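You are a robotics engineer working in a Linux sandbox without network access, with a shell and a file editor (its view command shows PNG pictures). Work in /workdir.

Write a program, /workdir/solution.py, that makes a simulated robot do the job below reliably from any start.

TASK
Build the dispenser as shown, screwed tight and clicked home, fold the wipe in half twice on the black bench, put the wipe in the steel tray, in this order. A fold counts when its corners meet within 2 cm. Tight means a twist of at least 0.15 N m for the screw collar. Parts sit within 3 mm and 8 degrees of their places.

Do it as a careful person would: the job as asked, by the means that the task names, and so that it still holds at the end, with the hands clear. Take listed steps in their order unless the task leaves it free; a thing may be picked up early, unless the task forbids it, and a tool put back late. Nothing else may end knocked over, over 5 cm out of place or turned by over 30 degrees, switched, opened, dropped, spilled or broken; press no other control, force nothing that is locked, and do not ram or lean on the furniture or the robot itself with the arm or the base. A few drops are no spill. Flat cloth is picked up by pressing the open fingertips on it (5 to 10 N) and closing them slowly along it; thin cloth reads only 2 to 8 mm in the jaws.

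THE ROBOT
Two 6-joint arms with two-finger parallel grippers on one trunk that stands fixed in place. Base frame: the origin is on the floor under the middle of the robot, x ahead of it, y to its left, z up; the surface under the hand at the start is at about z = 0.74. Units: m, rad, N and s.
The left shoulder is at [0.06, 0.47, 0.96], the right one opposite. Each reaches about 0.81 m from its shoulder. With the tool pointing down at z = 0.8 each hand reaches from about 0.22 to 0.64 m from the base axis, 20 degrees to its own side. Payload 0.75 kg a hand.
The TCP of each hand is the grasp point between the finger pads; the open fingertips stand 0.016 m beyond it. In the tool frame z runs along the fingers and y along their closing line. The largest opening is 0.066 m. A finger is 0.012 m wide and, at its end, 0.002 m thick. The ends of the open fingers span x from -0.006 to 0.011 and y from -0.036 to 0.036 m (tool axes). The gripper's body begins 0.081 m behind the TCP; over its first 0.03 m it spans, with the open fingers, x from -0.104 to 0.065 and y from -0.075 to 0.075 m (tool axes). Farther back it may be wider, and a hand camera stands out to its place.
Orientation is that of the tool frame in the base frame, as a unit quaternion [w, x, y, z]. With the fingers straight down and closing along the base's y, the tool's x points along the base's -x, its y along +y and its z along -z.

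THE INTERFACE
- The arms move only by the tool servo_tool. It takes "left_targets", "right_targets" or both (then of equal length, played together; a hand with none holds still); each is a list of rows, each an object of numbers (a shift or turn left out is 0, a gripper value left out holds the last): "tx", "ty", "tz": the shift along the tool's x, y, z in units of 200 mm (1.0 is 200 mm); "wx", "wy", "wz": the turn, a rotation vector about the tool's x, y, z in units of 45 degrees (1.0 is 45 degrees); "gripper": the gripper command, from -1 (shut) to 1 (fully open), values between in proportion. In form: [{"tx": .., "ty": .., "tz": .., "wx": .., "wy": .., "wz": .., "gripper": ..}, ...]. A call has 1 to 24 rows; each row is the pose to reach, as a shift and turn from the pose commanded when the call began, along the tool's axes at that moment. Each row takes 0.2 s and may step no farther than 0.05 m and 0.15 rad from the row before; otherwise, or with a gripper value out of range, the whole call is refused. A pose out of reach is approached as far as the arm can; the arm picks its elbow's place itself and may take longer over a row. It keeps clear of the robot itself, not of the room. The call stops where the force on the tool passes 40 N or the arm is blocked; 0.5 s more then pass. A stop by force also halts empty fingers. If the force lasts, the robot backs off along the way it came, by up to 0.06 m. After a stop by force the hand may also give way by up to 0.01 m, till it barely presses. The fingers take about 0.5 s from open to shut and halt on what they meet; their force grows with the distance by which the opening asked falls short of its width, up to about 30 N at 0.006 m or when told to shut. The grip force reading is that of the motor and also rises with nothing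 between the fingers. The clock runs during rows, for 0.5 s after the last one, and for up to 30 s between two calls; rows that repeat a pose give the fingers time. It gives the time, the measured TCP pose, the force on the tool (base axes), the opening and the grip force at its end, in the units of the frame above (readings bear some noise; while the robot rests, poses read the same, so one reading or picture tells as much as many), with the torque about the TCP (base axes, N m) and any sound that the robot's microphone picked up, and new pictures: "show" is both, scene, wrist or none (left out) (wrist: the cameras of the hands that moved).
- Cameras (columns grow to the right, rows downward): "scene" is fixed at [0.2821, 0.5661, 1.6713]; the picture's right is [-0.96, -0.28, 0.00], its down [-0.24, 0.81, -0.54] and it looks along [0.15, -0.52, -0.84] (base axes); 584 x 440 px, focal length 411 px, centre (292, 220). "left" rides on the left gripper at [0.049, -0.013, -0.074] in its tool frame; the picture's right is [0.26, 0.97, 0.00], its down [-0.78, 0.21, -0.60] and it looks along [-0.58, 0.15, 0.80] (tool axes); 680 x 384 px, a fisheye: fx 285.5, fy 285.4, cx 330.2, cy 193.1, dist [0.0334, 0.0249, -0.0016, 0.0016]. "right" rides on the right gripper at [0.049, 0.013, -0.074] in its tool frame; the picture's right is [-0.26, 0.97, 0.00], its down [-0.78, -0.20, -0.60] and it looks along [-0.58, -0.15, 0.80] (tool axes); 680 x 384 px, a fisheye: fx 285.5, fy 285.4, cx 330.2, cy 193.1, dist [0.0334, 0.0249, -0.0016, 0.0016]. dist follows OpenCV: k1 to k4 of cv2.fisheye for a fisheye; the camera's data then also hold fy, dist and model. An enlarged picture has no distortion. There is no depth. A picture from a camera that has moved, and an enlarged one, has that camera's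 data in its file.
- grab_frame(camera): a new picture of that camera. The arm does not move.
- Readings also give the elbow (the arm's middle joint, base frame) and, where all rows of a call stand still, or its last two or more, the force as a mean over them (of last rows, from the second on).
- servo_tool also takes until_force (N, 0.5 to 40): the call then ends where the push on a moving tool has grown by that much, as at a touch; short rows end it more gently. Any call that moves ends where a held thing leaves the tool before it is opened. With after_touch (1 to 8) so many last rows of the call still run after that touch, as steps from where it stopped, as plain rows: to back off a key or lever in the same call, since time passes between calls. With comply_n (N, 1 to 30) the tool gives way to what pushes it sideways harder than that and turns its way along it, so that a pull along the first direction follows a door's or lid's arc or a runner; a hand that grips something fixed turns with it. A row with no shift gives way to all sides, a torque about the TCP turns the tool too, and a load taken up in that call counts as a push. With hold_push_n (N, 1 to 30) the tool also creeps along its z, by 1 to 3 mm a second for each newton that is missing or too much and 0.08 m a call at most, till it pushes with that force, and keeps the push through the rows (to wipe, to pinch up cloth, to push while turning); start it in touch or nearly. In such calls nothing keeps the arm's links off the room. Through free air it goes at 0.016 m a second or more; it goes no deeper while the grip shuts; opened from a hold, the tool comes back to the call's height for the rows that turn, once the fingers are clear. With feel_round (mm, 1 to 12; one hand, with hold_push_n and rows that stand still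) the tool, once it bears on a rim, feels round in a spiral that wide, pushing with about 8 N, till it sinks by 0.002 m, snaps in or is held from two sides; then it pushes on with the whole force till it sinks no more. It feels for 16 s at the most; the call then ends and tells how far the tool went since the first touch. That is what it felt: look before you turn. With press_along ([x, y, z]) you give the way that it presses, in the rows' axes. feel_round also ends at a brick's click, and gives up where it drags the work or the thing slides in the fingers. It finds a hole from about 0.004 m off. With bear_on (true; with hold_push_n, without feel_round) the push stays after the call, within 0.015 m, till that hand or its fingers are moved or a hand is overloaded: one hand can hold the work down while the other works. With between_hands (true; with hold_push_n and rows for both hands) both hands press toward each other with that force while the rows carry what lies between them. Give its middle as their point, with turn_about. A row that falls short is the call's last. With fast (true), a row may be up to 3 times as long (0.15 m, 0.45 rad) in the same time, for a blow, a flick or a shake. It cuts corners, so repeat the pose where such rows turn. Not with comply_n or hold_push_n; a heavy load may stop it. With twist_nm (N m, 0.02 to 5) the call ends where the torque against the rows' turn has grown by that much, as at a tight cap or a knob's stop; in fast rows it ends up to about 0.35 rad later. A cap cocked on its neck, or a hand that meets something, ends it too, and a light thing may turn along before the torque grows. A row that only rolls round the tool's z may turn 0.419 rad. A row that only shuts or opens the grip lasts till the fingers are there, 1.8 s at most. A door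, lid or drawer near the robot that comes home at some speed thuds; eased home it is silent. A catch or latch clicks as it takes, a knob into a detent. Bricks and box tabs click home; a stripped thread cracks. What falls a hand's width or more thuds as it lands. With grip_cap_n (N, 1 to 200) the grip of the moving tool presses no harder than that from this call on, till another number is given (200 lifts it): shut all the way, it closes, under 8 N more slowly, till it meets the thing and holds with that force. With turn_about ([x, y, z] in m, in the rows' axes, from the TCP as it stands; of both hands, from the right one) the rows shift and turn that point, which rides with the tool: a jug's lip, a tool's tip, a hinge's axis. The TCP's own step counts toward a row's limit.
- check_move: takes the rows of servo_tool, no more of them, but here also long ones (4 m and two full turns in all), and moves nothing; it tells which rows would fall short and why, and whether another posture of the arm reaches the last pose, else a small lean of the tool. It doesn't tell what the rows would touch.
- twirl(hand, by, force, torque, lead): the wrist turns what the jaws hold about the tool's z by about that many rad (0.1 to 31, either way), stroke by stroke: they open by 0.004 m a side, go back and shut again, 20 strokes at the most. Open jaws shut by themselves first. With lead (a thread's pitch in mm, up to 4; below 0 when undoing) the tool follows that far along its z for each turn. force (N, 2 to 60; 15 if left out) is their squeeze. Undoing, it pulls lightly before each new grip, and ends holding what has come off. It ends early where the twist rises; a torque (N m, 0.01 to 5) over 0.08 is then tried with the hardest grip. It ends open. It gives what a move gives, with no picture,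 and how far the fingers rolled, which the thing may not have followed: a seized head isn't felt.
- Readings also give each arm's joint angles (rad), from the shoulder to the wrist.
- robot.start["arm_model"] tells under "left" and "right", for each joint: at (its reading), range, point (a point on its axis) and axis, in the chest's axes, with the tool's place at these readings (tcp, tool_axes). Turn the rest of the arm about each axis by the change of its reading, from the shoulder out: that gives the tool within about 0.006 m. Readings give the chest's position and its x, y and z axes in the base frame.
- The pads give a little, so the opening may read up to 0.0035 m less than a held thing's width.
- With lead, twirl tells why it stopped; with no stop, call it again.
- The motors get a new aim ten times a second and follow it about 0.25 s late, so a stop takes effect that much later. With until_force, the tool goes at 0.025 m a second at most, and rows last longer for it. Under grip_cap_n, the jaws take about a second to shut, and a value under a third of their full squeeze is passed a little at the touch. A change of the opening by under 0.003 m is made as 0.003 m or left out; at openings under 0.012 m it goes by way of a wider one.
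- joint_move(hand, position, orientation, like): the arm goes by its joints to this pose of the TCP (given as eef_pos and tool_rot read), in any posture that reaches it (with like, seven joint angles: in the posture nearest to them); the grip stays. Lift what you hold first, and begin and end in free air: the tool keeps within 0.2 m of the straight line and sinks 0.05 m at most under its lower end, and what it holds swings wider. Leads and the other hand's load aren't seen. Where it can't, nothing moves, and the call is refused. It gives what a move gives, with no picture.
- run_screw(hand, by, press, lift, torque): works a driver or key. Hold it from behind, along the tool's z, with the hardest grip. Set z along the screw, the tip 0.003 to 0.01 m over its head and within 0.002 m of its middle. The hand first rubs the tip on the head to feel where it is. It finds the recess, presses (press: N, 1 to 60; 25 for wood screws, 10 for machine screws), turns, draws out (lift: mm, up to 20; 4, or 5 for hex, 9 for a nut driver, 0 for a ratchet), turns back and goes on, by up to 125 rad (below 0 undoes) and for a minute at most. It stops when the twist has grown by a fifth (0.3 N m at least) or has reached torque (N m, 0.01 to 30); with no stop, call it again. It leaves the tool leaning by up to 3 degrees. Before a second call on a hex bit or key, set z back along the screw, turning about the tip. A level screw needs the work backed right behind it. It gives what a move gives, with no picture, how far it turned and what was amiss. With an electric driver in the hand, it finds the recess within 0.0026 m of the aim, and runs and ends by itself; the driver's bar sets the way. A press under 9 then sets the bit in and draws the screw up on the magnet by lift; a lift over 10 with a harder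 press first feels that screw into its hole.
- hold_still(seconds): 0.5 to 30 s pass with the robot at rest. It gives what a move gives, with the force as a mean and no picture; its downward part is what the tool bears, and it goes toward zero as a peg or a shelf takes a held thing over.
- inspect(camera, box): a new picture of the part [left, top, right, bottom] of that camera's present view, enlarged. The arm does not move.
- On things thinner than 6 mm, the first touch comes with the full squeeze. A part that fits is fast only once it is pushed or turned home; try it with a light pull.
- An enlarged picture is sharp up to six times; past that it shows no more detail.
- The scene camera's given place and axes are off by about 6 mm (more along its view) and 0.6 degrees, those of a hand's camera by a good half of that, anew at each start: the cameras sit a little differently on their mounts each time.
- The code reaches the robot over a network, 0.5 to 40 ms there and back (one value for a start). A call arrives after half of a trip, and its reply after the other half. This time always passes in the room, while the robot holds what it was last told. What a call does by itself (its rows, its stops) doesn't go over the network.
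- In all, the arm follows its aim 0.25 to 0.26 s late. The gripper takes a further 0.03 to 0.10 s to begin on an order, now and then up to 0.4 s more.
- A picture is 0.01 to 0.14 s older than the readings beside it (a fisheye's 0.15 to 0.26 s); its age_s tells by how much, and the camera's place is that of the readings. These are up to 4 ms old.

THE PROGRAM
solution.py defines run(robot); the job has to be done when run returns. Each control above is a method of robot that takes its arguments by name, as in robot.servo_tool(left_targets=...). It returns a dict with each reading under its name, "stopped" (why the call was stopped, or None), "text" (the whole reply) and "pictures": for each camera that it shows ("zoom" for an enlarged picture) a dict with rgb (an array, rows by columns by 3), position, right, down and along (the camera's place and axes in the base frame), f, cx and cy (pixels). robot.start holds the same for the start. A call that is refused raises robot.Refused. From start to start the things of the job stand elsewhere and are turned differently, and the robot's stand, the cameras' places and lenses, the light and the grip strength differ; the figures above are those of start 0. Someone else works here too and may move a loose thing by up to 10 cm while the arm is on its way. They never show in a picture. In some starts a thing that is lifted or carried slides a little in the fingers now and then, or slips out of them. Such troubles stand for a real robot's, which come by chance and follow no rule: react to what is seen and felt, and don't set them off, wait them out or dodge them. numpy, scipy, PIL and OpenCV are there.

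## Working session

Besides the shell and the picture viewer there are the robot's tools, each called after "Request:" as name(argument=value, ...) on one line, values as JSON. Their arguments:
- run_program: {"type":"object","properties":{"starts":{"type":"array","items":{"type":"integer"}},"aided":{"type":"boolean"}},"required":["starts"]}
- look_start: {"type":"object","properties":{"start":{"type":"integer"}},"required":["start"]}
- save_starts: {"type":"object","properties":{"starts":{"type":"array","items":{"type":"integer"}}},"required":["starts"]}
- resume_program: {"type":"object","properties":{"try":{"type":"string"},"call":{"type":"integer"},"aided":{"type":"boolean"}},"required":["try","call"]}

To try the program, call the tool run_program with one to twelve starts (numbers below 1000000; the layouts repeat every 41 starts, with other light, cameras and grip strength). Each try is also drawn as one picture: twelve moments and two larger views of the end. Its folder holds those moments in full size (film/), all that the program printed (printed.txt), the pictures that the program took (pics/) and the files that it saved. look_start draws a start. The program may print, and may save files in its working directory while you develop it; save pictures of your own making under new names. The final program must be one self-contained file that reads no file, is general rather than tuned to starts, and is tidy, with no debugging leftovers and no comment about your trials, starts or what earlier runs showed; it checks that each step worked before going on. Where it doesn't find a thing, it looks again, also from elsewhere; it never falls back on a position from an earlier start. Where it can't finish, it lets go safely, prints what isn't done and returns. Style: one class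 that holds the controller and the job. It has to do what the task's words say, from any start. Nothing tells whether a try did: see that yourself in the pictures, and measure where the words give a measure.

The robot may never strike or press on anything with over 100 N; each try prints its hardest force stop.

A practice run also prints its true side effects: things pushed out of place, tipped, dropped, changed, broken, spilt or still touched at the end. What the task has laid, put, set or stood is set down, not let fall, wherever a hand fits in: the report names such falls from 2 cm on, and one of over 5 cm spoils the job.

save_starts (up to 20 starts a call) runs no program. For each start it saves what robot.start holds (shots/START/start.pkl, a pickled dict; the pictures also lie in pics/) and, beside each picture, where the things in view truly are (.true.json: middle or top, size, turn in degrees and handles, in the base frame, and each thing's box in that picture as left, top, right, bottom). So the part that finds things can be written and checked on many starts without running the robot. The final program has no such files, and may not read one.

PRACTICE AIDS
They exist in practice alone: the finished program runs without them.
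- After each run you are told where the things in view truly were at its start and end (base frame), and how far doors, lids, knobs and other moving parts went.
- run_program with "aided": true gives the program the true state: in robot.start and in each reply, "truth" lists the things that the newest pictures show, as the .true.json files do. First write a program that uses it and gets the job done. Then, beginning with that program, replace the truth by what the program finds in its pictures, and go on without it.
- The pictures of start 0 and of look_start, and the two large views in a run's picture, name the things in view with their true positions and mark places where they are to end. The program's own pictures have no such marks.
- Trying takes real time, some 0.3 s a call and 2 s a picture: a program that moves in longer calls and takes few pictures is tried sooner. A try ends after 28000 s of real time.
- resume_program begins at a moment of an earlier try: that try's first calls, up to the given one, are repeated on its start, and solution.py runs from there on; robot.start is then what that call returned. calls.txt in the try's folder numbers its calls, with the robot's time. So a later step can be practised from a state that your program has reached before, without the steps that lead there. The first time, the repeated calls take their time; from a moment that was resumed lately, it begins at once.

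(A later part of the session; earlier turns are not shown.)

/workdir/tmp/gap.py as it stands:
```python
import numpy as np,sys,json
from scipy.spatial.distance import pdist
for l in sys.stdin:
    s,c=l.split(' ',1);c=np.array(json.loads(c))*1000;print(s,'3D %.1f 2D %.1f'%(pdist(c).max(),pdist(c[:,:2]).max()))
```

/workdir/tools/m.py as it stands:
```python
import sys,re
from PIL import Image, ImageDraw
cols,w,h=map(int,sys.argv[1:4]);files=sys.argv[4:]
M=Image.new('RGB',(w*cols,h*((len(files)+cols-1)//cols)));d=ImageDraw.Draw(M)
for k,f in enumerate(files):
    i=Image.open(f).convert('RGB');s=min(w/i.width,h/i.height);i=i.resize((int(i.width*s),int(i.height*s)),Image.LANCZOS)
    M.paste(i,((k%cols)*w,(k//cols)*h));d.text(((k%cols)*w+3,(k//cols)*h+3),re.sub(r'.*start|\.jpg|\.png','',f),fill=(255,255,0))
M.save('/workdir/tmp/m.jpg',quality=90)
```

Request:
run_program(starts=[110,111,112,113,114,115,116,117,118,119,120,121])

```text
start 110: the program ran to its end; ended at 983 s after 563 calls; force stops 0; side effects: none; picture: runs/045_start110/film.png
truly, at the start (base frame, m): dispenser bottle middle [0.347, 0.598, 0.783], turned 156.0 degrees; dispenser pump middle [0.34, 0.386, 0.752], turned -34.0 degrees; travel lock sleeve middle [0.429, 0.567, 0.752], turned -47.0 degrees; screw collar middle [0.49, 0.342, 0.747], turned -27.0 degrees; pump dish middle [0.524, 0.249, 0.75], turned -115.0 degrees; dust cover middle [0.308, 0.268, 0.747], turned 169.0 degrees; wipe middle [0.483, 0.027, 0.74], its own corners [[0.314, 0.171, 0.741], [0.339, -0.13, 0.741], [0.642, -0.111, 0.741], [0.617, 0.19, 0.741]], 100% lying open; black bench top [0.552, 0.05, 0.74], turned -90.0 degrees; tray top [0.41, -0.285, 0.744], turned -90.0 degrees; steel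 tray middle [0.41, -0.285, 0.751], turned -90.0 degrees; pump stand middle [0.535, 0.44, 0.779], turned -90.0 degrees; dispenser leaflet middle [0.738, 0.146, 0.873], turned -88.0 degrees
truly, at the end (base frame, m): dispenser bottle middle [0.416, 0.294, 0.787], turned 90.0 degrees; screw collar middle [0.416, 0.294, 0.828], turned -37.0 degrees; dust cover middle [0.416, 0.293, 0.885], turned -130.0 degrees; wipe middle [0.406, -0.293, 0.75], its own corners [[0.465, -0.213, 0.749], [0.457, -0.209, 0.753], [0.456, -0.211, 0.753], [0.461, -0.206, 0.745]], 26% lying open; black bench top [0.552, 0.05, 0.74], turned -90.0 degrees; tray top [0.41, -0.285, 0.744], turned -90.0 degrees; pump stand middle [0.535, 0.44, 0.779], turned -90.0 degrees; steel tray middle [0.41, -0.285, 0.751], turned -90.0 degrees
Done: look over the bench.
Done: build the dispenser.
Done: fold the wipe twice.
Done: put the wipe in the tray.
Done: see that the dispenser still stands.

start 111: the program ran to its end; ended at 1118 s after 612 calls; force stops 0; side effects: none; picture: runs/045_start111/film.png
truly, at the start (base frame, m): dispenser bottle middle [0.353, 0.34, 0.783], turned -113.0 degrees; dispenser pump middle [0.555, 0.19, 0.752], turned 45.0 degrees; travel lock sleeve middle [0.619, 0.366, 0.752], turned 110.0 degrees; screw collar middle [0.405, 0.218, 0.747], turned -47.0 degrees; pump dish middle [0.567, 0.078, 0.75], turned 120.0 degrees; dust cover middle [0.326, 0.166, 0.747], turned 179.0 degrees; wipe middle [0.446, -0.132, 0.74], its own corners [[0.276, 0.011, 0.741], [0.303, -0.29, 0.741], [0.606, -0.27, 0.741], [0.58, 0.032, 0.741]], 100% lying open; black bench top [0.602, -0.1, 0.74], turned -90.0 degrees; brass thumb nut middle [0.415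, 0.915, 0.748], turned -90.0 degrees; sintered filter middle [0.34, 0.935, 0.746], turned -86.0 degrees; plug-in silencer middle [0.55, 0.812, 0.766], turned -90.0 degrees; suction cup middle [0.55, 0.856, 0.768], turned -90.0 degrees; suction cup middle [0.55, 0.902, 0.768], turned -90.0 degrees; steel tray middle [0.46, -0.435, 0.751], turned -90.0 degrees; peg board middle [0.55, 0.925, 0.75], turned -90.0 degrees
truly, at the end (base frame, m): dispenser bottle middle [0.458, 0.146, 0.792], turned -90.0 degrees; travel lock sleeve middle [0.443, 0.146, 0.851], turned 85.0 degrees; screw collar middle [0.449, 0.146, 0.832], turned -68.0 degrees; dust cover middle [0.436, 0.146, 0.887], turned -178.0 degrees; wipe middle [0.452, -0.44, 0.751], its own corners [[0.493, -0.342, 0.753], [0.47, -0.468, 0.746], [0.506, -0.351, 0.749], [0.507, -0.347, 0.745]], 26% lying open; black bench top [0.602, -0.1, 0.74], turned -90.0 degrees; tray top [0.46, -0.435, 0.744], turned -90.0 degrees; steel tray middle [0.46, -0.435, 0.751], turned -90.0 degrees; pump stand middle [0.585, 0.29, 0.779], turned -90.0 degrees
Done: look over the bench.
Trying again: the pump has been moved.
Done: build the dispenser.
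Done: fold the wipe twice.
Done: put the wipe in the tray.
Not done: see that the dispenser still stands, because it is no longer to be seen in its nest.

start 112: the program ran to its end; ended at 1026 s after 584 calls; force stops 0; side effects: none; picture: runs/045_start112/film.png
truly, at the start (base frame, m): dispenser bottle middle [0.476, 0.553, 0.783], turned -10.0 degrees; dispenser pump middle [0.287, 0.537, 0.752], turned -28.0 degrees; travel lock sleeve middle [0.6, 0.452, 0.752], turned 43.0 degrees; screw collar middle [0.396, 0.513, 0.747], turned -126.0 degrees; pump dish middle [0.329, 0.383, 0.75], turned 22.0 degrees; dust cover middle [0.575, 0.291, 0.747], turned 109.0 degrees; wipe middle [0.424, 0.011, 0.74], its own corners [[0.251, 0.15, 0.741], [0.284, -0.15, 0.741], [0.587, -0.123, 0.741], [0.554, 0.178, 0.741]], 100% lying open; black bench top [0.552, 0.05, 0.74], turned -90.0 degrees; tray top [0.41, -0.285, 0.744], turned -90.0 degrees; pump stand middle [0.535, 0.44, 0.779], turned -90.0 degrees; steel tray middle [0.41, -0.285, 0.751], turned -90.0 degrees
truly, at the end (base frame, m): dispenser bottle middle [0.415, 0.296, 0.787], turned -91.0 degrees; travel lock sleeve middle [0.415, 0.295, 0.848], turned 39.0 degrees; screw collar middle [0.415, 0.296, 0.828], turned -177.0 degrees; dust cover middle [0.415, 0.295, 0.885], turned 110.0 degrees; wipe middle [0.396, -0.294, 0.75], its own corners [[0.45, -0.203, 0.748], [0.446, -0.212, 0.749], [0.441, -0.213, 0.755], [0.447, -0.204, 0.745]], 25% lying open; black bench top [0.552, 0.05, 0.74], turned -90.0 degrees; tray top [0.41, -0.285, 0.744], turned -90.0 degrees; pump stand middle [0.535, 0.44, 0.779], turned -90.0 degrees; steel tray middle [0.41, -0.285,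 0.751], turned -90.0 degrees
Done: look over the bench.
Done: build the dispenser.
Done: fold the wipe twice.
Done: put the wipe in the tray.
Done: see that the dispenser still stands.

start 113: the program ran to its end; ended at 1121 s after 651 calls; force stops 0; side effects: none; picture: runs/045_start113/film.png
truly, at the start (base frame, m): dispenser bottle middle [0.543, 0.405, 0.783], turned 23.0 degrees; dispenser pump middle [0.325, 0.091, 0.752], turned 68.0 degrees; travel lock sleeve middle [0.542, 0.069, 0.752], turned 51.0 degrees; screw collar middle [0.316, 0.378, 0.747], turned -123.0 degrees; pump dish middle [0.389, 0.248, 0.75], turned -128.0 degrees; dust cover middle [0.421, 0.385, 0.747], turned -155.0 degrees; wipe middle [0.526, -0.12, 0.74], its own corners [[0.357, 0.024, 0.741], [0.381, -0.277, 0.741], [0.685, -0.259, 0.741], [0.661, 0.043, 0.741]], 100% lying open; black bench top [0.602, -0.1, 0.74], turned -90.0 degrees; tray top [0.46, -0.435, 0.744], turned -90.0 degrees; pump stand middle [0.585, 0.29, 0.779], turned -90.0 degrees; steel tray middle [0.46, -0.435, 0.751], turned -90.0 degrees
truly, at the end (base frame, m): dispenser bottle middle [0.464, 0.146, 0.787], turned -1.0 degrees; travel lock sleeve middle [0.464, 0.144, 0.848], turned 128.0 degrees; screw collar middle [0.464, 0.146, 0.828], turned -177.0 degrees; dust cover middle [0.465, 0.145, 0.885], turned 169.0 degrees; wipe middle [0.452, -0.439, 0.749], its own corners [[0.502, -0.352, 0.751], [0.499, -0.356, 0.751], [0.495, -0.351, 0.751], [0.495, -0.345, 0.746]], 27% lying open; black bench top [0.602, -0.1, 0.74], turned -90.0 degrees; tray top [0.46, -0.435, 0.744], turned -90.0 degrees; steel tray middle [0.46, -0.435, 0.751], turned -90.0 degrees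; pump stand middle [0.585, 0.29, 0.779], turned -90.0 degrees
Done: look over the bench.
Done: build the dispenser.
Done: fold the wipe twice.
Done: put the wipe in the tray.
Done: see that the dispenser still stands.

start 114: the program ran to its end; ended at 992 s after 561 calls; force stops 1, the hardest at 40 N; side effects: none; picture: runs/045_start114/film.png
truly, at the start (base frame, m): dispenser bottle middle [0.522, 0.394, 0.783], turned -2.0 degrees; dispenser pump middle [0.41, 0.231, 0.752], turned 154.0 degrees; travel lock sleeve middle [0.534, 0.209, 0.752], turned 167.0 degrees; screw collar middle [0.316, 0.224, 0.747], turned -137.0 degrees; pump dish middle [0.379, 0.102, 0.75], turned -126.0 degrees; dust cover middle [0.639, 0.141, 0.747], turned 63.0 degrees; wipe middle [0.477, -0.141, 0.74], its own corners [[0.329, 0.024, 0.741], [0.313, -0.278, 0.741], [0.616, -0.3, 0.741], [0.632, 0.002, 0.741]], 100% lying open; black bench top [0.602, -0.1, 0.74], turned -90.0 degrees; tray top [0.46, -0.435, 0.744], turned -90.0 degrees; pump stand middle [0.585, 0.29, 0.779], turned -90.0 degrees; steel tray middle [0.46, -0.435, 0.751], turned -90.0 degrees
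truly, at the end (base frame, m): dispenser bottle middle [0.464, 0.145, 0.787], turned -1.0 degrees; travel lock sleeve middle [0.464, 0.144, 0.848], turned 150.0 degrees; screw collar middle [0.464, 0.145, 0.828], turned -168.0 degrees; dust cover middle [0.464, 0.144, 0.885], turned 99.0 degrees; wipe middle [0.452, -0.443, 0.749], its own corners [[0.506, -0.358, 0.754], [0.499, -0.36, 0.751], [0.493, -0.356, 0.763], [0.508, -0.354, 0.745]], 26% lying open; black bench top [0.602, -0.1, 0.74], turned -90.0 degrees; tray top [0.46, -0.435, 0.744], turned -90.0 degrees; steel tray middle [0.46, -0.435, 0.751], turned -90.0 degrees; pump stand middle [0.585, 0.29, 0.779], turned -90.0 degrees
Done: look over the bench.
Done: build the dispenser.
Done: fold the wipe twice.
Done: put the wipe in the tray.
Done: see that the dispenser still stands.

start 115: the program ran to its end; ended at 694 s after 406 calls; force stops 0; side effects: none; picture: runs/045_start115/film.png
truly, at the start (base frame, m): dispenser bottle middle [0.369, 0.28, 0.783], turned -87.0 degrees; dispenser pump middle [0.416, 0.148, 0.752], turned 171.0 degrees; travel lock sleeve middle [0.493, 0.384, 0.752], turned -147.0 degrees; screw collar middle [0.523, 0.291, 0.747], turned 135.0 degrees; pump dish middle [0.598, 0.173, 0.75], turned 124.0 degrees; dust cover middle [0.684, 0.205, 0.747], turned -16.0 degrees; wipe middle [0.47, -0.084, 0.74], its own corners [[0.309, 0.069, 0.741], [0.317, -0.233, 0.741], [0.621, -0.231, 0.741], [0.613, 0.071, 0.741]], 100% lying open; black bench top [0.652, -0.05, 0.74], turned -90.0 degrees; tray top [0.51, -0.385, 0.744], turned -90.0 degrees; pump stand middle [0.635, 0.34, 0.779], turned -90.0 degrees; steel tray middle [0.51, -0.385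, 0.751], turned -90.0 degrees
truly, at the end (base frame, m): dispenser bottle middle [0.515, 0.195, 0.787], turned -91.0 degrees; dispenser pump middle [0.515, 0.196, 0.814], turned 112.0 degrees; travel lock sleeve middle [0.515, 0.195, 0.848], turned 126.0 degrees; screw collar middle [0.515, 0.195, 0.828], turned 121.0 degrees; pump dish middle [0.743, 0.276, 0.75], turned 63.0 degrees; dust cover middle [0.684, 0.205, 0.747], turned -16.0 degrees; wipe middle [0.47, -0.084, 0.74], its own corners [[0.309, 0.069, 0.741], [0.317, -0.233, 0.741], [0.621, -0.231, 0.741], [0.613, 0.071, 0.741]], 100% lying open; black bench top [0.652, -0.05, 0.74], turned -90.0 degrees; tray top [0.51, -0.385, 0.744], turned -90.0 degrees; steel tray middle [0.51, -0.385, 0.751], turned -90.0 degrees; pump stand middle [0.644, 0.346, 0.779], turned -111.0 degrees
Done: look over the bench.
Trying again: the dish has been moved.
Trying again: the dish has not snapped home.
Trying again: the dish has been moved.
Trying again: the dish was not between the fingers.
Trying again: the dish can't be reached where it is.
Trying again: the dish can't be reached where it is.
Not done: build the dispenser, fold the wipe twice, put the wipe in the tray, see that the dispenser still stands, because the dish can't be reached where it is.

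start 116: the program ran to its end; ended at 1161 s after 708 calls; force stops 0; side effects: none; picture: runs/045_start116/film.png
truly, at the start (base frame, m): dispenser bottle middle [0.436, 0.404, 0.783], turned 17.0 degrees; dispenser pump middle [0.592, 0.282, 0.752], turned -14.0 degrees; travel lock sleeve middle [0.527, 0.199, 0.752], turned 92.0 degrees; screw collar middle [0.686, 0.283, 0.747], turned -108.0 degrees; pump dish middle [0.344, 0.512, 0.75], turned 63.0 degrees; dust cover middle [0.315, 0.262, 0.747], turned 36.0 degrees; wipe middle [0.459, 0.006, 0.74], its own corners [[0.299, 0.16, 0.741], [0.305, -0.142, 0.741], [0.609, -0.142, 0.741], [0.603, 0.161, 0.741]], 100% lying open; black bench top [0.602, 0.05, 0.74], turned -90.0 degrees; tray top [0.46, -0.285, 0.744], turned -90.0 degrees; steel tray middle [0.46, -0.285, 0.751], turned -90.0 degrees; pump stand middle [0.585, 0.44, 0.779], turned -90.0 degrees
truly, at the end (base frame, m): dispenser bottle middle [0.466, 0.294, 0.787], turned 0.0 degrees; travel lock sleeve middle [0.467, 0.294, 0.848], turned 96.0 degrees; screw collar middle [0.466, 0.294, 0.828], turned -61.0 degrees; dust cover middle [0.467, 0.294, 0.885], turned 78.0 degrees; wipe middle [0.466, -0.294, 0.749], its own corners [[0.421, -0.202, 0.749], [0.425, -0.209, 0.757], [0.407, -0.217, 0.75], [0.412, -0.198, 0.746]], 27% lying open; black bench top [0.602, 0.05, 0.74], turned -90.0 degrees; tray top [0.46, -0.285, 0.744], turned -90.0 degrees; steel tray middle [0.46, -0.285, 0.751], turned -90.0 degrees; pump stand middle [0.585, 0.44, 0.779], turned -90.0 degrees
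Done: look over the bench.
Done: build the dispenser.
Done: fold the wipe twice.
Done: put the wipe in the tray.
Done: see that the dispenser still stands.

start 117: the program ran to its end; ended at 1149 s after 679 calls; force stops 0; side effects: none; picture: runs/045_start117/film.png
truly, at the start (base frame, m): dispenser bottle middle [0.557, 0.282, 0.783], turned -22.0 degrees; dispenser pump middle [0.412, 0.366, 0.752], turned -38.0 degrees; travel lock sleeve middle [0.385, 0.516, 0.752], turned 53.0 degrees; screw collar middle [0.341, 0.342, 0.747], turned 141.0 degrees; pump dish middle [0.274, 0.251, 0.75], turned -98.0 degrees; dust cover middle [0.325, 0.535, 0.747], turned -178.0 degrees; wipe middle [0.431, 0.08, 0.741], its own corners [[0.282, 0.229, 0.761], [0.274, -0.064, 0.741], [0.577, -0.071, 0.741], [0.579, 0.231, 0.741]], 100% lying open; black bench top [0.552, 0.05, 0.74], turned -90.0 degrees; tray top [0.41, -0.285, 0.744], turned -90.0 degrees; pump stand middle [0.535, 0.44, 0.779], turned -90.0 degrees; steel tray middle [0.41, -0.285, 0.751], turned -90.0 degrees; dispenser leaflet middle [0.772, 0.282, 0.873], turned -87.0 degrees
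truly, at the end (base frame, m): dispenser bottle middle [0.416, 0.295, 0.787], turned 0.0 degrees; screw collar middle [0.416, 0.295, 0.828], turned 124.0 degrees; dust cover middle [0.416, 0.295, 0.885], turned 146.0 degrees; wipe middle [0.403, -0.293, 0.749], its own corners [[0.468, -0.213, 0.758], [0.468, -0.22, 0.754], [0.455, -0.217, 0.756], [0.465, -0.215, 0.745]], 25% lying open; black bench top [0.552, 0.05, 0.74], turned -90.0 degrees; tray top [0.41, -0.285, 0.744], turned -90.0 degrees; pump stand middle [0.535, 0.44, 0.779], turned -90.0 degrees; steel tray middle [0.41, -0.285, 0.751], turned -90.0 degrees
Done: look over the bench.
Trying again: the bottle has been moved.
Done: build the dispenser.
Done: fold the wipe twice.
Done: put the wipe in the tray.
Done: see that the dispenser still stands.

start 118: the program ran to its end; ended at 988 s after 581 calls; force stops 1, the hardest at 40 N; side effects: none; picture: runs/045_start118/film.png
truly, at the start (base frame, m): dispenser bottle middle [0.685, 0.401, 0.783], turned 86.0 degrees; dispenser pump middle [0.633, 0.209, 0.752], turned 175.0 degrees; travel lock sleeve middle [0.517, 0.163, 0.752], turned -85.0 degrees; screw collar middle [0.324, 0.329, 0.747], turned 10.0 degrees; pump dish middle [0.294, 0.4, 0.75], turned -177.0 degrees; dust cover middle [0.403, 0.492, 0.747], turned 85.0 degrees; wipe middle [0.522, -0.019, 0.74], its own corners [[0.368, 0.141, 0.741], [0.363, -0.162, 0.741], [0.667, -0.173, 0.741], [0.672, 0.13, 0.741]], 100% lying open; black bench top [0.602, 0.0, 0.74], turned -90.0 degrees; pump stand middle [0.585, 0.39, 0.779], turned -90.0 degrees; steel tray middle [0.46, -0.335, 0.751], turned -90.0 degrees
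truly, at the end (base frame, m): dispenser bottle middle [0.465, 0.245, 0.787], turned -1.0 degrees; screw collar middle [0.465, 0.245, 0.828], turned -89.0 degrees; dust cover middle [0.466, 0.244, 0.885], turned 49.0 degrees; wipe middle [0.458, -0.347, 0.749], its own corners [[0.527, -0.269, 0.747], [0.525, -0.271, 0.755], [0.522, -0.274, 0.756], [0.514, -0.27, 0.745]], 26% lying open; black bench top [0.602, 0.0, 0.74], turned -90.0 degrees; steel tray middle [0.46, -0.335, 0.751], turned -90.0 degrees; pump stand middle [0.585, 0.39, 0.779], turned -90.0 degrees
Done: look over the bench.
Done: build the dispenser.
Done: fold the wipe twice.
Done: put the wipe in the tray.
Done: see that the dispenser still stands.

start 119: the program ran to its end; ended at 1047 s after 623 calls; force stops 0; side effects: none; picture: runs/045_start119/film.png
truly, at the start (base frame, m): dispenser bottle middle [0.427, 0.562, 0.783], turned -83.0 degrees; dispenser pump middle [0.699, 0.394, 0.752], turned -73.0 degrees; travel lock sleeve middle [0.387, 0.408, 0.752], turned -142.0 degrees; screw collar middle [0.554, 0.349, 0.747], turned 132.0 degrees; pump dish middle [0.316, 0.339, 0.75], turned 79.0 degrees; dust cover middle [0.552, 0.23, 0.747], turned 55.0 degrees; wipe middle [0.498, 0.018, 0.74], its own corners [[0.343, 0.177, 0.741], [0.339, -0.125, 0.741], [0.643, -0.135, 0.741], [0.645, 0.167, 0.741]], 100% lying open; black bench top [0.602, 0.05, 0.74], turned -90.0 degrees; tray top [0.46, -0.285, 0.744], turned -90.0 degrees; pump stand middle [0.585, 0.44, 0.779], turned -90.0 degrees; steel tray middle [0.46, -0.285, 0.751], turned -90.0 degrees; dispenser leaflet middle [0.75, 0.11, 0.873], turned -82.0 degrees
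truly, at the end (base frame, m): dispenser bottle middle [0.465, 0.295, 0.787], turned -91.0 degrees; travel lock sleeve middle [0.466, 0.296, 0.848], turned -160.0 degrees; screw collar middle [0.465, 0.295, 0.828], turned 127.0 degrees; dust cover middle [0.466, 0.295, 0.885], turned 57.0 degrees; wipe middle [0.473, -0.291, 0.75], its own corners [[0.436, -0.192, 0.749], [0.438, -0.203, 0.753], [0.436, -0.206, 0.755], [0.437, -0.191, 0.746]], 26% lying open; black bench top [0.602, 0.05, 0.74], turned -90.0 degrees; tray top [0.46, -0.285, 0.744], turned -90.0 degrees; steel tray middle [0.46, -0.285, 0.751], turned -90.0 degrees; pump stand middle [0.585, 0.44, 0.779], turned -90.0 degrees
Done: look over the bench.
Done: build the dispenser.
Done: fold the wipe twice.
Done: put the wipe in the tray.
Done: see that the dispenser still stands.

start 120: the program ran to its end; ended at 1291 s after 770 calls; force stops 0; side effects: none; picture: runs/045_start120/film.png
truly, at the start (base frame, m): dispenser bottle middle [0.63, 0.553, 0.783], turned -65.0 degrees; dispenser pump middle [0.478, 0.409, 0.752], turned 9.0 degrees; travel lock sleeve middle [0.551, 0.253, 0.752], turned 129.0 degrees; screw collar middle [0.369, 0.472, 0.747], turned -147.0 degrees; pump dish middle [0.29, 0.284, 0.75], turned 66.0 degrees; dust cover middle [0.561, 0.342, 0.747], turned 66.0 degrees; wipe middle [0.385, 0.004, 0.74], its own corners [[0.227, 0.16, 0.741], [0.23, -0.143, 0.741], [0.534, -0.146, 0.741], [0.531, 0.157, 0.741]], 100% lying open; black bench top [0.552, 0.05, 0.74], turned -90.0 degrees; tray top [0.41, -0.285, 0.744], turned -90.0 degrees; pump stand middle [0.535, 0.44, 0.779], turned -90.0 degrees; steel tray middle [0.41, -0.285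, 0.751], turned -90.0 degrees
truly, at the end (base frame, m): dispenser bottle middle [0.416, 0.294, 0.787], turned -90.0 degrees; screw collar middle [0.416, 0.294, 0.828], turned 167.0 degrees; dust cover middle [0.416, 0.294, 0.885], turned 47.0 degrees; wipe middle [0.397, -0.284, 0.748], its own corners [[0.448, -0.19, 0.75], [0.441, -0.19, 0.761], [0.44, -0.206, 0.765], [0.447, -0.2, 0.747]], 26% lying open; black bench top [0.552, 0.05, 0.74], turned -90.0 degrees; tray top [0.41, -0.285, 0.744], turned -90.0 degrees; pump stand middle [0.535, 0.44, 0.779], turned -90.0 degrees; steel tray middle [0.41, -0.285, 0.751], turned -90.0 degrees
Done: look over the bench.
Trying again: the sleeve has been moved.
Done: build the dispenser.
Done: fold the wipe twice.
Done: put the wipe in the tray.
Done: see that the dispenser still stands.

start 121: the program ran to its end; ended at 1115 s after 660 calls; force stops 0; side effects: none; picture: runs/045_start121/film.png
truly, at the start (base frame, m): dispenser bottle middle [0.53, 0.532, 0.783], turned -32.0 degrees; dispenser pump middle [0.595, 0.341, 0.752], turned -40.0 degrees; travel lock sleeve middle [0.474, 0.16, 0.752], turned 10.0 degrees; screw collar middle [0.333, 0.356, 0.747], turned 89.0 degrees; pump dish middle [0.516, 0.259, 0.75], turned 120.0 degrees; dust cover middle [0.596, 0.193, 0.747], turned 1.0 degrees; wipe middle [0.442, -0.007, 0.74], its own corners [[0.259, 0.119, 0.741], [0.315, -0.178, 0.741], [0.614, -0.128, 0.741], [0.559, 0.169, 0.741]], 100% lying open; black bench top [0.552, 0.0, 0.74], turned -90.0 degrees; tray top [0.41, -0.335, 0.744], turned -90.0 degrees; pump stand middle [0.535, 0.39, 0.779], turned -90.0 degrees; dispenser leaflet middle [0.796, 0.181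, 0.873], turned -91.0 degrees; steel tray middle [0.41, -0.335, 0.751], turned -90.0 degrees
truly, at the end (base frame, m): dispenser bottle middle [0.416, 0.244, 0.787], turned -90.0 degrees; travel lock sleeve middle [0.416, 0.244, 0.848], turned 19.0 degrees; screw collar middle [0.416, 0.244, 0.828], turned 69.0 degrees; dust cover middle [0.416, 0.245, 0.885], turned -10.0 degrees; wipe middle [0.402, -0.338, 0.75], its own corners [[0.459, -0.253, 0.748], [0.449, -0.248, 0.75], [0.444, -0.249, 0.754], [0.452, -0.251, 0.745]], 25% lying open; black bench top [0.552, 0.0, 0.74], turned -90.0 degrees; tray top [0.41, -0.335, 0.744], turned -90.0 degrees; steel tray middle [0.41, -0.335, 0.751], turned -90.0 degrees; pump stand middle [0.535, 0.39, 0.779], turned -90.0 degrees
Done: look over the bench.
Done: build the dispenser.
Done: fold the wipe twice.
Done: put the wipe in the tray.
Done: see that the dispenser still stands.
```

```bash
cd /workdir; python tmp/gap.py <<'E'
110 [[0.465, -0.213, 0.749], [0.457, -0.209, 0.753], [0.456, -0.211, 0.753], [0.461, -0.206, 0.745]]
111 [[0.493, -0.342, 0.753], [0.47, -0.468, 0.746], [0.506, -0.351, 0.749], [0.507, -0.347, 0.745]]
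112 [[0.45, -0.203, 0.748], [0.446, -0.212, 0.749], [0.441, -0.213, 0.755], [0.447, -0.204, 0.745]]
113 [[0.502, -0.352, 0.751], [0.499, -0.356, 0.751], [0.495, -0.351, 0.751], [0.495, -0.345, 0.746]]
114 [[0.506, -0.358, 0.754], [0.499, -0.36, 0.751], [0.493, -0.356, 0.763], [0.508, -0.354, 0.745]]
116 [[0.421, -0.202, 0.749], [0.425, -0.209, 0.757], [0.407, -0.217, 0.75], [0.412, -0.198, 0.746]]
117 [[0.468, -0.213, 0.758], [0.468, -0.22, 0.754], [0.455, -0.217, 0.756], [0.465, -0.215, 0.745]]
118 [[0.527, -0.269, 0.747], [0.525, -0.271, 0.755], [0.522, -0.274, 0.756], [0.514, -0.27, 0.745]]
119 [[0.436, -0.192, 0.749], [0.438, -0.203, 0.753], [0.436, -0.206, 0.755], [0.437, -0.191, 0.746]]
120 [[0.448, -0.19, 0.75], [0.441, -0.19, 0.761], [0.44, -0.206, 0.765], [0.447, -0.2, 0.747]]
121 [[0.459, -0.253, 0.748], [0.449, -0.248, 0.75], [0.444, -0.249, 0.754], [0.452, -0.251, 0.745]]
E
ls runs/045_start111/pics | grep png | tail -60 | tr '\n' ' '; echo; ls runs/045_start115/pics | grep png | tail -90 | tr '\n' ' '
```

```text
110 3D 10.7 2D 9.2
111 3D 128.3 2D 128.1
112 3D 15.2 2D 13.5
113 3D 12.7 2D 11.7
114 3D 23.5 2D 15.1
116 3D 20.9 2D 20.5
117 3D 15.0 2D 13.6
118 3D 14.9 2D 13.0
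119 3D 17.5 2D 15.0
120 3D 23.3 2D 17.9
121 3D 16.6 2D 15.5
369_right.png 373_zoom.png 376_right.png 379_right.png 382_right.png 385_right.png 388_right.png 391_right.png 396_left.png 405_right.png 410_zoom.png 419_left.png 421_right.png 425_left.png 427_right.png 432_left.png 434_right.png 439_left.png 441_right.png 446_left.png 448_right.png 452_left.png 454_right.png 459_left.png 462_right.png 465_left.png 467_right.png 483_zoom.png 486_right.png 490_right.png 493_right.png 496_right.png 499_right.png 502_right.png 512_zoom.png 515_right.png 519_right.png 522_right.png 526_left.png 539_right.png 543_zoom.png 549_zoom.png 581_left.png 591_zoom.png 594_right.png 597_right.png 600_right.png 606_right.png 609_right.png 612_right.png 615_right.png 618_right.png 621_right.png 624_right.png 641_right.png 644_right.png 647_right.png 652_zoom.png 655_zoom.png 658_zoom.png 
000_left.png 000_right.png 000_scene.png 005_left.png 009_left.png 012_left.png 016_left.png 019_left.png 023_left.png 026_left.png 030_left.png 034_left.png 039_right.png 043_right.png 047_right.png 050_right.png 054_right.png 058_right.png 063_zoom.png 066_left.png 070_left.png 073_left.png 077_zoom.png 087_zoom.png 097_zoom.png 106_zoom.png 107_zoom.png 121_zoom.png 124_zoom.png 136_zoom.png 137_zoom.png 155_zoom.png 158_zoom.png 167_zoom.png 168_zoom.png 186_zoom.png 191_zoom.png 204_zoom.png 218_zoom.png 232_zoom.png 247_zoom.png 261_zoom.png 278_zoom.png 281_zoom.png 291_zoom.png 292_zoom.png 308_zoom.png 309_zoom.png 326_zoom.png 327_zoom.png 348_zoom.png 351_zoom.png 360_zoom.png 361_zoom.png 368_zoom.png 389_zoom.png 392_zoom.png 395_zoom.png 398_zoom.png 401_left.png 405_left.png 408_left.png 411_zoom.png 421_left.png 424_left.png 428_left.png 431_left.png 434_left.png 437_left.png 440_left.png 443_left.png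 447_left.png 
```

View /workdir/runs/045_start111/film.png

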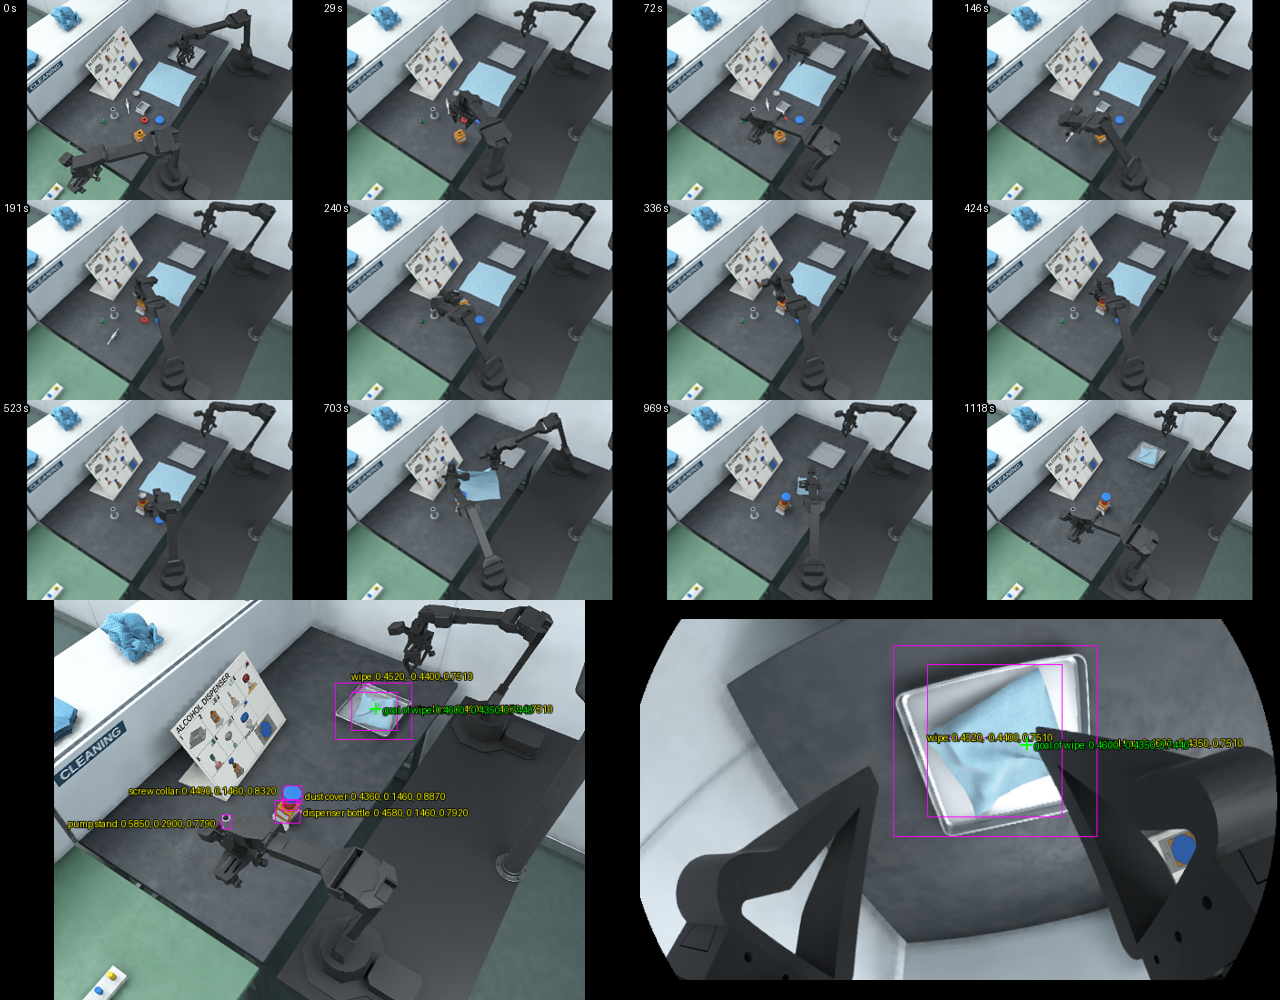

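View /workdir/runs/045_start115/film.png

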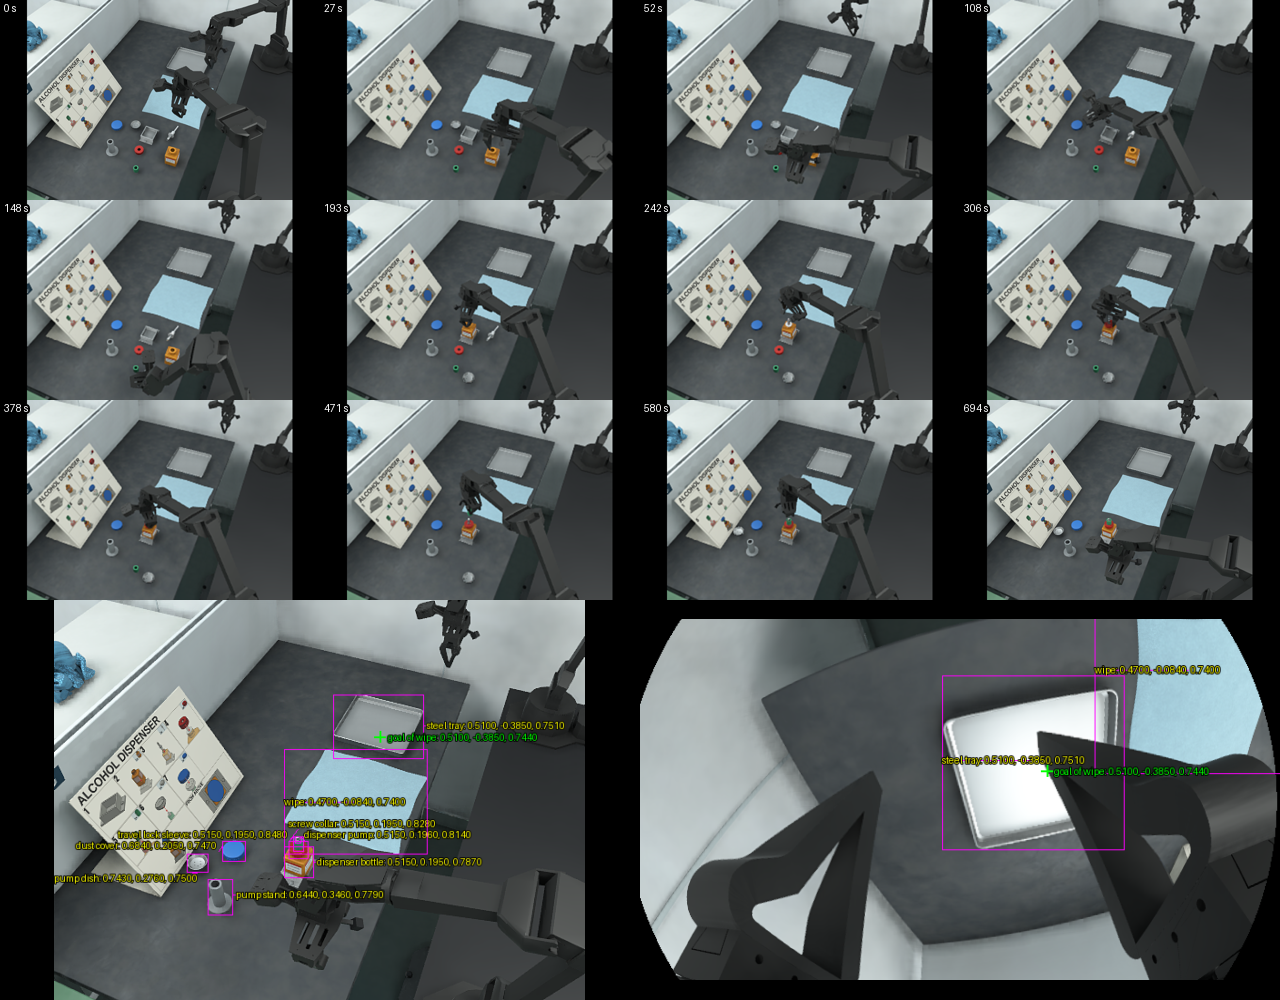

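```bash
cd /workdir; q=runs/045_start115/pics; python tools/m.py 4 480 330 $q/348_zoom.png $q/351_zoom.png $q/360_zoom.png $q/361_zoom.png $q/368_zoom.png $q/389_zoom.png $q/392_zoom.png $q/411_zoom.png; cp tmp/m.jpg tmp/m115.jpg
p=runs/045_start111/pics; python tools/m.py 4 480 300 $p/373_zoom.png $p/396_left.png $p/410_zoom.png $p/419_left.png $p/421_right.png $p/459_left.png $p/462_right.png $p/465_left.png $p/467_right.png $p/483_zoom.png $p/490_right.png $p/512_zoom.png $p/526_left.png $p/543_zoom.png $p/591_zoom.png $p/652_zoom.png
for r in 038 039 040 041 042 043 044 045; do n=$(ls -d runs/${r}_* | wc -l); echo $r n=$n $(stat -c %y runs/${r}_*/printed.txt | cut -c12-19 | sort | sed -n '1p;$p' | tr '\n' ' ') $(stat -c %y runs/${r}_*/solution.py | cut -c12-19 | sort | head -1) calls $(wc -l runs/${r}_*/calls.txt | sort -n | tail -2 | head -1); done
```

```text
038 n=12 01:39:45 01:55:05 01:19:58 calls 377 runs/038_start8/calls.txt
039 n=12 02:33:35 03:04:44 02:17:38 calls 917 runs/039_start84/calls.txt
040 n=12 03:41:56 03:51:17 03:24:12 calls 309 runs/040_start83/calls.txt
041 n=12 04:12:07 04:27:36 03:56:33 calls 331 runs/041_start47/calls.txt
042 n=12 04:39:54 05:16:18 04:32:01 calls 781 runs/042_start29/calls.txt
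043 n=12 06:03:45 06:28:10 05:30:05 calls 1098 runs/043_start37/calls.txt
044 n=12 06:57:48 07:20:28 06:41:00 calls 885 runs/044_start108/calls.txt
045 n=12 07:45:49 08:07:33 07:23:55 calls 770 runs/045_start120/calls.txt
```

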